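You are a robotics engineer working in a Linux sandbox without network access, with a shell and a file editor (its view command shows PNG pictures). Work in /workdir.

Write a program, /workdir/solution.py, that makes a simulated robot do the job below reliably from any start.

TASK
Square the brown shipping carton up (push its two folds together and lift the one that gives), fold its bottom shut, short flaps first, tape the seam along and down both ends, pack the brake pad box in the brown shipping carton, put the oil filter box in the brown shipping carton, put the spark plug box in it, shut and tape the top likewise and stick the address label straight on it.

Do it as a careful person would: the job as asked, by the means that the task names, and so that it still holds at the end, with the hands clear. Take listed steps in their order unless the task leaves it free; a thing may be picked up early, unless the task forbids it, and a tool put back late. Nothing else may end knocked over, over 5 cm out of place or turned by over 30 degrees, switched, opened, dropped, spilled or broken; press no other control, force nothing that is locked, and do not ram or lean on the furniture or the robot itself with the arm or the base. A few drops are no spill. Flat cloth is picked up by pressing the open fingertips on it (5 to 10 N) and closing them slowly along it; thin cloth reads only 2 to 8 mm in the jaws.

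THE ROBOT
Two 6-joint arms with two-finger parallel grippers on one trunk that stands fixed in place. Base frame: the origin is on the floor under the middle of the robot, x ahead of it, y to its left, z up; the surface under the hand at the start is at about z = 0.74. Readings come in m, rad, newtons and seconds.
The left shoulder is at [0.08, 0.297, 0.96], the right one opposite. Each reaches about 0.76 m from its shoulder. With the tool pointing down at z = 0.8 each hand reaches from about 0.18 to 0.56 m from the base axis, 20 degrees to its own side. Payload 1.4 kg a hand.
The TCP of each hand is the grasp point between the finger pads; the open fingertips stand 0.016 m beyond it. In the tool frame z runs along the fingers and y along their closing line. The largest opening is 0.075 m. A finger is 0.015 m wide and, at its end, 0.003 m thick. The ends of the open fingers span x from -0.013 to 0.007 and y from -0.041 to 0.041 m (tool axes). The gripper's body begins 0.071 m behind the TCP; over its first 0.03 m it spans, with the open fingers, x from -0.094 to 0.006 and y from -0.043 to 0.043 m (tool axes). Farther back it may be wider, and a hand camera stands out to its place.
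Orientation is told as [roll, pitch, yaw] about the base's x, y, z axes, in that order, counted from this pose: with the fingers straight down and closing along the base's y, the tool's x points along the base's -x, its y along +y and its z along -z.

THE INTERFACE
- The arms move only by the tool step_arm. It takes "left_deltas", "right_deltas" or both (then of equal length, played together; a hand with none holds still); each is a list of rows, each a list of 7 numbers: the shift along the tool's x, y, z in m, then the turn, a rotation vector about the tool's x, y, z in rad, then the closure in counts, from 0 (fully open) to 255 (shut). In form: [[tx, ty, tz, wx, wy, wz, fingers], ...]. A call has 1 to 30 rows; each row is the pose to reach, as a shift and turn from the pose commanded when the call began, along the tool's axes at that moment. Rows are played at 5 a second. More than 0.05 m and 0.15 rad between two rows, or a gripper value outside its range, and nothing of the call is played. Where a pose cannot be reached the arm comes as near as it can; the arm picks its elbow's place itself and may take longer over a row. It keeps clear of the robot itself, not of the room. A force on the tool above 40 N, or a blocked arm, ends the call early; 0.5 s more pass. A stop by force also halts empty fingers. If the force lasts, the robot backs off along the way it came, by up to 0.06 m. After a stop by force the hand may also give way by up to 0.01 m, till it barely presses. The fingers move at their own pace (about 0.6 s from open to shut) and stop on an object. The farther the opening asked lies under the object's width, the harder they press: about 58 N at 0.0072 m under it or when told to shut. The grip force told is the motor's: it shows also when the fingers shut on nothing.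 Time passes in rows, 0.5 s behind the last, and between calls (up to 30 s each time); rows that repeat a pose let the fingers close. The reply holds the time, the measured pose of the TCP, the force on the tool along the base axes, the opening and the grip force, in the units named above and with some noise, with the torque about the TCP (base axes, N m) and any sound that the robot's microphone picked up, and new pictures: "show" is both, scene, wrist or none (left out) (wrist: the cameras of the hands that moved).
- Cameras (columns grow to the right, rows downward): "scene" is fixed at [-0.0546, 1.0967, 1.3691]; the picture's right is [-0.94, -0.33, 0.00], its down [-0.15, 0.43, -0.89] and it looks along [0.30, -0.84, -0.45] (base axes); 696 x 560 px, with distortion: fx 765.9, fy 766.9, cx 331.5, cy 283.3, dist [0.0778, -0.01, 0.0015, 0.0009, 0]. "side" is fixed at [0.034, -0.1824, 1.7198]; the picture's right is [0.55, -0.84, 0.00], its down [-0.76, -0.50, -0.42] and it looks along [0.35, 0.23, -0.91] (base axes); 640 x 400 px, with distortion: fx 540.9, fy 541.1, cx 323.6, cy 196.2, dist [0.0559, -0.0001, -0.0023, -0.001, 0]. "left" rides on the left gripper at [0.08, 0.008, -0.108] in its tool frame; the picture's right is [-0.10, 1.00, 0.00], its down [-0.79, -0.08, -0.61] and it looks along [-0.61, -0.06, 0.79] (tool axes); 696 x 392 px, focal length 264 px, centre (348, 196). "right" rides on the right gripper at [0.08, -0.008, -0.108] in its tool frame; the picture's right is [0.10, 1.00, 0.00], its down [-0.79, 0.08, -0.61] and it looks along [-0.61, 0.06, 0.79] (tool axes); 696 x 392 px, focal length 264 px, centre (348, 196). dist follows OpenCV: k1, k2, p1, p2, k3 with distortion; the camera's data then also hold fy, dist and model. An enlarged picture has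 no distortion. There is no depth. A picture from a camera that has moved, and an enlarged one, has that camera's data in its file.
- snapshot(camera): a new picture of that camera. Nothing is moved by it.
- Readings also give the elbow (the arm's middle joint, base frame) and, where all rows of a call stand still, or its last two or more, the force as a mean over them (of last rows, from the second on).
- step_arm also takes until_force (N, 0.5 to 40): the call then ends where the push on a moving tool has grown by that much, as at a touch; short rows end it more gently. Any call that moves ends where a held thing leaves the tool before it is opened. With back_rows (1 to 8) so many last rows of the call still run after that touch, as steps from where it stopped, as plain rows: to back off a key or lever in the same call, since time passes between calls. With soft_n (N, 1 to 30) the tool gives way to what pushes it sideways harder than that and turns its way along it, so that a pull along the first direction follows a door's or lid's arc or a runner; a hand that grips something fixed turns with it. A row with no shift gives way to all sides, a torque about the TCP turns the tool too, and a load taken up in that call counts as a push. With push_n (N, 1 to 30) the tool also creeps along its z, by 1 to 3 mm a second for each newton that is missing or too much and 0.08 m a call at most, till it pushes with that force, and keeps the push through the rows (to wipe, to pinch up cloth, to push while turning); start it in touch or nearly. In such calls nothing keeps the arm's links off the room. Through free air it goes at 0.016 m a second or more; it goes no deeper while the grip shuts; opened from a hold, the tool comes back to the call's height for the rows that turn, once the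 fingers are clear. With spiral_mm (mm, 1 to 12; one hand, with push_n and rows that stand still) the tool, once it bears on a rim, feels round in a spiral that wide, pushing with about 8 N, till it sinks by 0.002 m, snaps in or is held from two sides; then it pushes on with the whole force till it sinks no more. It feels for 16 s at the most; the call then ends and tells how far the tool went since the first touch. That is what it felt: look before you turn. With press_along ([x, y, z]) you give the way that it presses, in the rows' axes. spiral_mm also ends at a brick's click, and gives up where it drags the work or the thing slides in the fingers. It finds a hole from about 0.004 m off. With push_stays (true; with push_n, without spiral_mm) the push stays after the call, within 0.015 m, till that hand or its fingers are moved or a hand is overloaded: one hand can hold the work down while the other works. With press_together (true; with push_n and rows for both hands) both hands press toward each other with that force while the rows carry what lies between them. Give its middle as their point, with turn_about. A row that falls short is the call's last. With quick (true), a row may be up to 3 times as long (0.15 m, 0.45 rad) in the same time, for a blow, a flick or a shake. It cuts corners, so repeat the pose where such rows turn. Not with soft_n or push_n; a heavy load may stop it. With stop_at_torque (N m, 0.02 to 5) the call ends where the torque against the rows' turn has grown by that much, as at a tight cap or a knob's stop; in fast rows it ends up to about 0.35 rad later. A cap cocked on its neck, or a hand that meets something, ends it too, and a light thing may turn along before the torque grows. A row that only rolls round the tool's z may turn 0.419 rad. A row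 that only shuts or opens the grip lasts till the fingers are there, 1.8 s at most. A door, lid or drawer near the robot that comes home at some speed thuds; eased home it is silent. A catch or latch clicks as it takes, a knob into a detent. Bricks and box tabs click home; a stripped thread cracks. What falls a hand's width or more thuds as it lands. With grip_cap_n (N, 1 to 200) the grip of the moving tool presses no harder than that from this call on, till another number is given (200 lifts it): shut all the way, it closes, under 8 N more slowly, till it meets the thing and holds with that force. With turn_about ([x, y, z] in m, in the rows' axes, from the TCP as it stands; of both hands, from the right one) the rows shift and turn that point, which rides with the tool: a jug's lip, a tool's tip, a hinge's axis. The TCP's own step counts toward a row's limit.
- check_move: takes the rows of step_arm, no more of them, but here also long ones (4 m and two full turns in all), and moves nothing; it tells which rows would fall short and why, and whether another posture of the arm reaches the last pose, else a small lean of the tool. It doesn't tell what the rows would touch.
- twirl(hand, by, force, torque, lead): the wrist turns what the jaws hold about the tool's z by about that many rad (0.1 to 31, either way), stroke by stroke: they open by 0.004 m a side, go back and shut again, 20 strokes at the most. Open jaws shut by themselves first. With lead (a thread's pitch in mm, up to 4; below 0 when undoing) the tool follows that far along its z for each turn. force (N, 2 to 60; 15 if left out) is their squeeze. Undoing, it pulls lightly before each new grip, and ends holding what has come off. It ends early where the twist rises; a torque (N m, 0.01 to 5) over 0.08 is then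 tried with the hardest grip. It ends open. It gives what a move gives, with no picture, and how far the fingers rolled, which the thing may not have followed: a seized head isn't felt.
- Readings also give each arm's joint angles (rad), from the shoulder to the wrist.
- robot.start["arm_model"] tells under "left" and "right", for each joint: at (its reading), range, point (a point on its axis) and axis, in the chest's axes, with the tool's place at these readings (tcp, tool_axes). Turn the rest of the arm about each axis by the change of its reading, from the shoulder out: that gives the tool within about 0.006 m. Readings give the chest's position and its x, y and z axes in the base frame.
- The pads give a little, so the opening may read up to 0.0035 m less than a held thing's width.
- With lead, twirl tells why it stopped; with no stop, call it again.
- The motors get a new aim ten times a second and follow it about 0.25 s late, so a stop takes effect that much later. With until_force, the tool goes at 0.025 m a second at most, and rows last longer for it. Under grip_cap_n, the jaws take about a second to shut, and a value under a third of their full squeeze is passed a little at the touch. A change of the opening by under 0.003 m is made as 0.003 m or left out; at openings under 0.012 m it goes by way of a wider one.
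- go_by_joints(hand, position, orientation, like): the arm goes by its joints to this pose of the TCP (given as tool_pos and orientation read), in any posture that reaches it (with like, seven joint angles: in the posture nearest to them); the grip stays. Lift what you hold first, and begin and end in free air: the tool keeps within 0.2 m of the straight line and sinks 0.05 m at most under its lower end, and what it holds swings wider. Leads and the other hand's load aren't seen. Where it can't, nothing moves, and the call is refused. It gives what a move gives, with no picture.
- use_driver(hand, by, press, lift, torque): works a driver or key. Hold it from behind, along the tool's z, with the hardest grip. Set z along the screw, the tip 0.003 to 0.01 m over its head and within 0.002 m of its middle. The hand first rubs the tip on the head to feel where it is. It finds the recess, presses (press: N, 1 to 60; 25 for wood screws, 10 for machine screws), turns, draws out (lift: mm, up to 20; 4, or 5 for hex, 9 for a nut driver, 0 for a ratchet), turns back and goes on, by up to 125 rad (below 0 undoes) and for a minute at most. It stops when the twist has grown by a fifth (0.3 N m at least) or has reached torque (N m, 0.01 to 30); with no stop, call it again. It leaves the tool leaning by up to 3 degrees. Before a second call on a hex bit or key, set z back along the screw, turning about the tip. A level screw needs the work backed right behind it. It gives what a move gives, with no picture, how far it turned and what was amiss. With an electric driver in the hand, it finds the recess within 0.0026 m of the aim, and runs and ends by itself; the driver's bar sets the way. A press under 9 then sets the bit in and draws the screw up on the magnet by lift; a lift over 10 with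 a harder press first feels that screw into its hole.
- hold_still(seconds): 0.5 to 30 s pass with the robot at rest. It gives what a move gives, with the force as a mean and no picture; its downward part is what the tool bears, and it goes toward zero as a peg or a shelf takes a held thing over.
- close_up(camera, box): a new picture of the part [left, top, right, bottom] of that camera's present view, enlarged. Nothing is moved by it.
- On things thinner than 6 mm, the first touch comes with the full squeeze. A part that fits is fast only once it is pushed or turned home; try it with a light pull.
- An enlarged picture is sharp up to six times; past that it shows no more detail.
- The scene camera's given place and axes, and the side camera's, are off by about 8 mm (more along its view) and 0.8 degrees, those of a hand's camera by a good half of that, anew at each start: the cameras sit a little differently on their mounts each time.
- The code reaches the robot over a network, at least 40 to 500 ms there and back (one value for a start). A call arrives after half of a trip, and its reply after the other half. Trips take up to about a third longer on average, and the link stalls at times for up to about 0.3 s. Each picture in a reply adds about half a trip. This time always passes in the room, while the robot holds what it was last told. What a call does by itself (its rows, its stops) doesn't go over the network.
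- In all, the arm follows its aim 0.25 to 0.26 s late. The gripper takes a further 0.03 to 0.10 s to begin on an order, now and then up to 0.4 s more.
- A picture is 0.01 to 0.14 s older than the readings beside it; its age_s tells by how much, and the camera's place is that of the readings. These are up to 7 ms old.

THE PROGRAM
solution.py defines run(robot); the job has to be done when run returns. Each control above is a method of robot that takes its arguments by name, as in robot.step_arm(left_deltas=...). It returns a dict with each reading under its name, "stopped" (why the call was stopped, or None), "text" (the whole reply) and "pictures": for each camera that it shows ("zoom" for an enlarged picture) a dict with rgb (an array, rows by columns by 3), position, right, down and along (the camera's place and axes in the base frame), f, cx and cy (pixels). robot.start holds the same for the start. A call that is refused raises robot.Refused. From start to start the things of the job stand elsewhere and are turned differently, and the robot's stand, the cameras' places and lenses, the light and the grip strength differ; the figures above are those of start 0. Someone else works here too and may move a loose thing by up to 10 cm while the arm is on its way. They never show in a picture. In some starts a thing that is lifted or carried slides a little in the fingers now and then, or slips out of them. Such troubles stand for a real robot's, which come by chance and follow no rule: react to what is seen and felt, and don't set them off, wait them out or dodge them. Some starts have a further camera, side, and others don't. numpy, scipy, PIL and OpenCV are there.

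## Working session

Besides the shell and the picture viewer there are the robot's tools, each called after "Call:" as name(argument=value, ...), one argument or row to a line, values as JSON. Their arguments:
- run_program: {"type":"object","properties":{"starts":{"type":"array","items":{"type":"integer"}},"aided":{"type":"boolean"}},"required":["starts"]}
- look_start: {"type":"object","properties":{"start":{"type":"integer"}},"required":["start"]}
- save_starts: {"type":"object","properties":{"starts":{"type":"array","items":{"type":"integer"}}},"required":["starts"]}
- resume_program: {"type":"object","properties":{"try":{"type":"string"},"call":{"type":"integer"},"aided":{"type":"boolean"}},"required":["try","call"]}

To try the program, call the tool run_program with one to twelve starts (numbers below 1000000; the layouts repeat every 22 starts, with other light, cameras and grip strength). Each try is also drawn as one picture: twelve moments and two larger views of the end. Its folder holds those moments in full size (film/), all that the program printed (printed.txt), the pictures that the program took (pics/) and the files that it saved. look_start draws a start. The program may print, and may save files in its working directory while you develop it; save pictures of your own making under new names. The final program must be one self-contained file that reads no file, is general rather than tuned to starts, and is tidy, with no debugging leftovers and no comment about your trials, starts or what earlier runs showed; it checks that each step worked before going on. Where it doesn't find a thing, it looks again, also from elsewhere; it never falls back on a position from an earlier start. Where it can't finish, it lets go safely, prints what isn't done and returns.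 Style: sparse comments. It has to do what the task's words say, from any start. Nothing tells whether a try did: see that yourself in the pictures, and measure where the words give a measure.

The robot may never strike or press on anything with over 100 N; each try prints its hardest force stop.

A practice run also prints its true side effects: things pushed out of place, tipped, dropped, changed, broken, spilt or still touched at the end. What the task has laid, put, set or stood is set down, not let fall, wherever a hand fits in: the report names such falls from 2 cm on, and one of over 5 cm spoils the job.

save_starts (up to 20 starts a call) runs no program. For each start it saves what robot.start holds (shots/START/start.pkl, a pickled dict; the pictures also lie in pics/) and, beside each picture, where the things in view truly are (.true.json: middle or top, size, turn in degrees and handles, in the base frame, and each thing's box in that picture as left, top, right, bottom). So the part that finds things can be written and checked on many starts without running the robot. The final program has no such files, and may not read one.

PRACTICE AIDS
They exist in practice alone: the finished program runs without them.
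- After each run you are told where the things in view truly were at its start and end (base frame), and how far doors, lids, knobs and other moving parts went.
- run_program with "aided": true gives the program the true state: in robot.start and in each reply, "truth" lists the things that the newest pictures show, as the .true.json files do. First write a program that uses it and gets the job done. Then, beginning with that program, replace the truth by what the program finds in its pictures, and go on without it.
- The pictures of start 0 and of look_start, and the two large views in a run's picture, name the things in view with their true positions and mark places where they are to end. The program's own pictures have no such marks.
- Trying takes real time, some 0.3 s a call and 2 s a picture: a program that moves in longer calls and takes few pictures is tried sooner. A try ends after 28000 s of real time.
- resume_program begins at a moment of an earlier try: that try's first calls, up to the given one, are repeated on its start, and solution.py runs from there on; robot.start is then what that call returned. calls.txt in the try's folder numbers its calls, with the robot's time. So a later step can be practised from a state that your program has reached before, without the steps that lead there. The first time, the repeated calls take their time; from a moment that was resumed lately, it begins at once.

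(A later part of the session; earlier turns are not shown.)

View /tmp/q2.png

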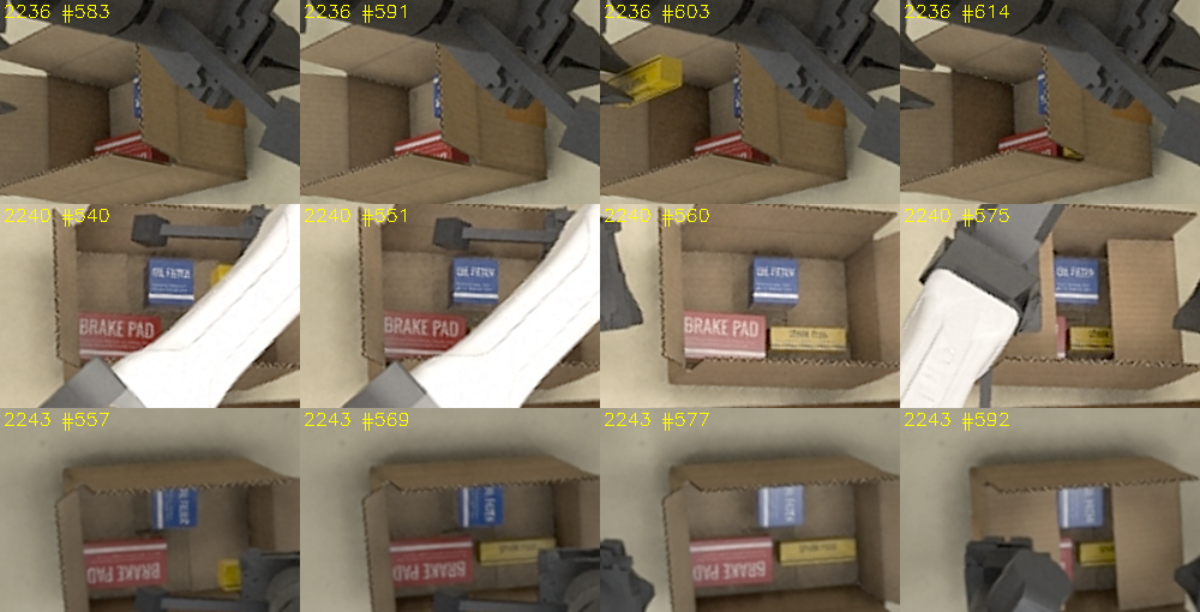

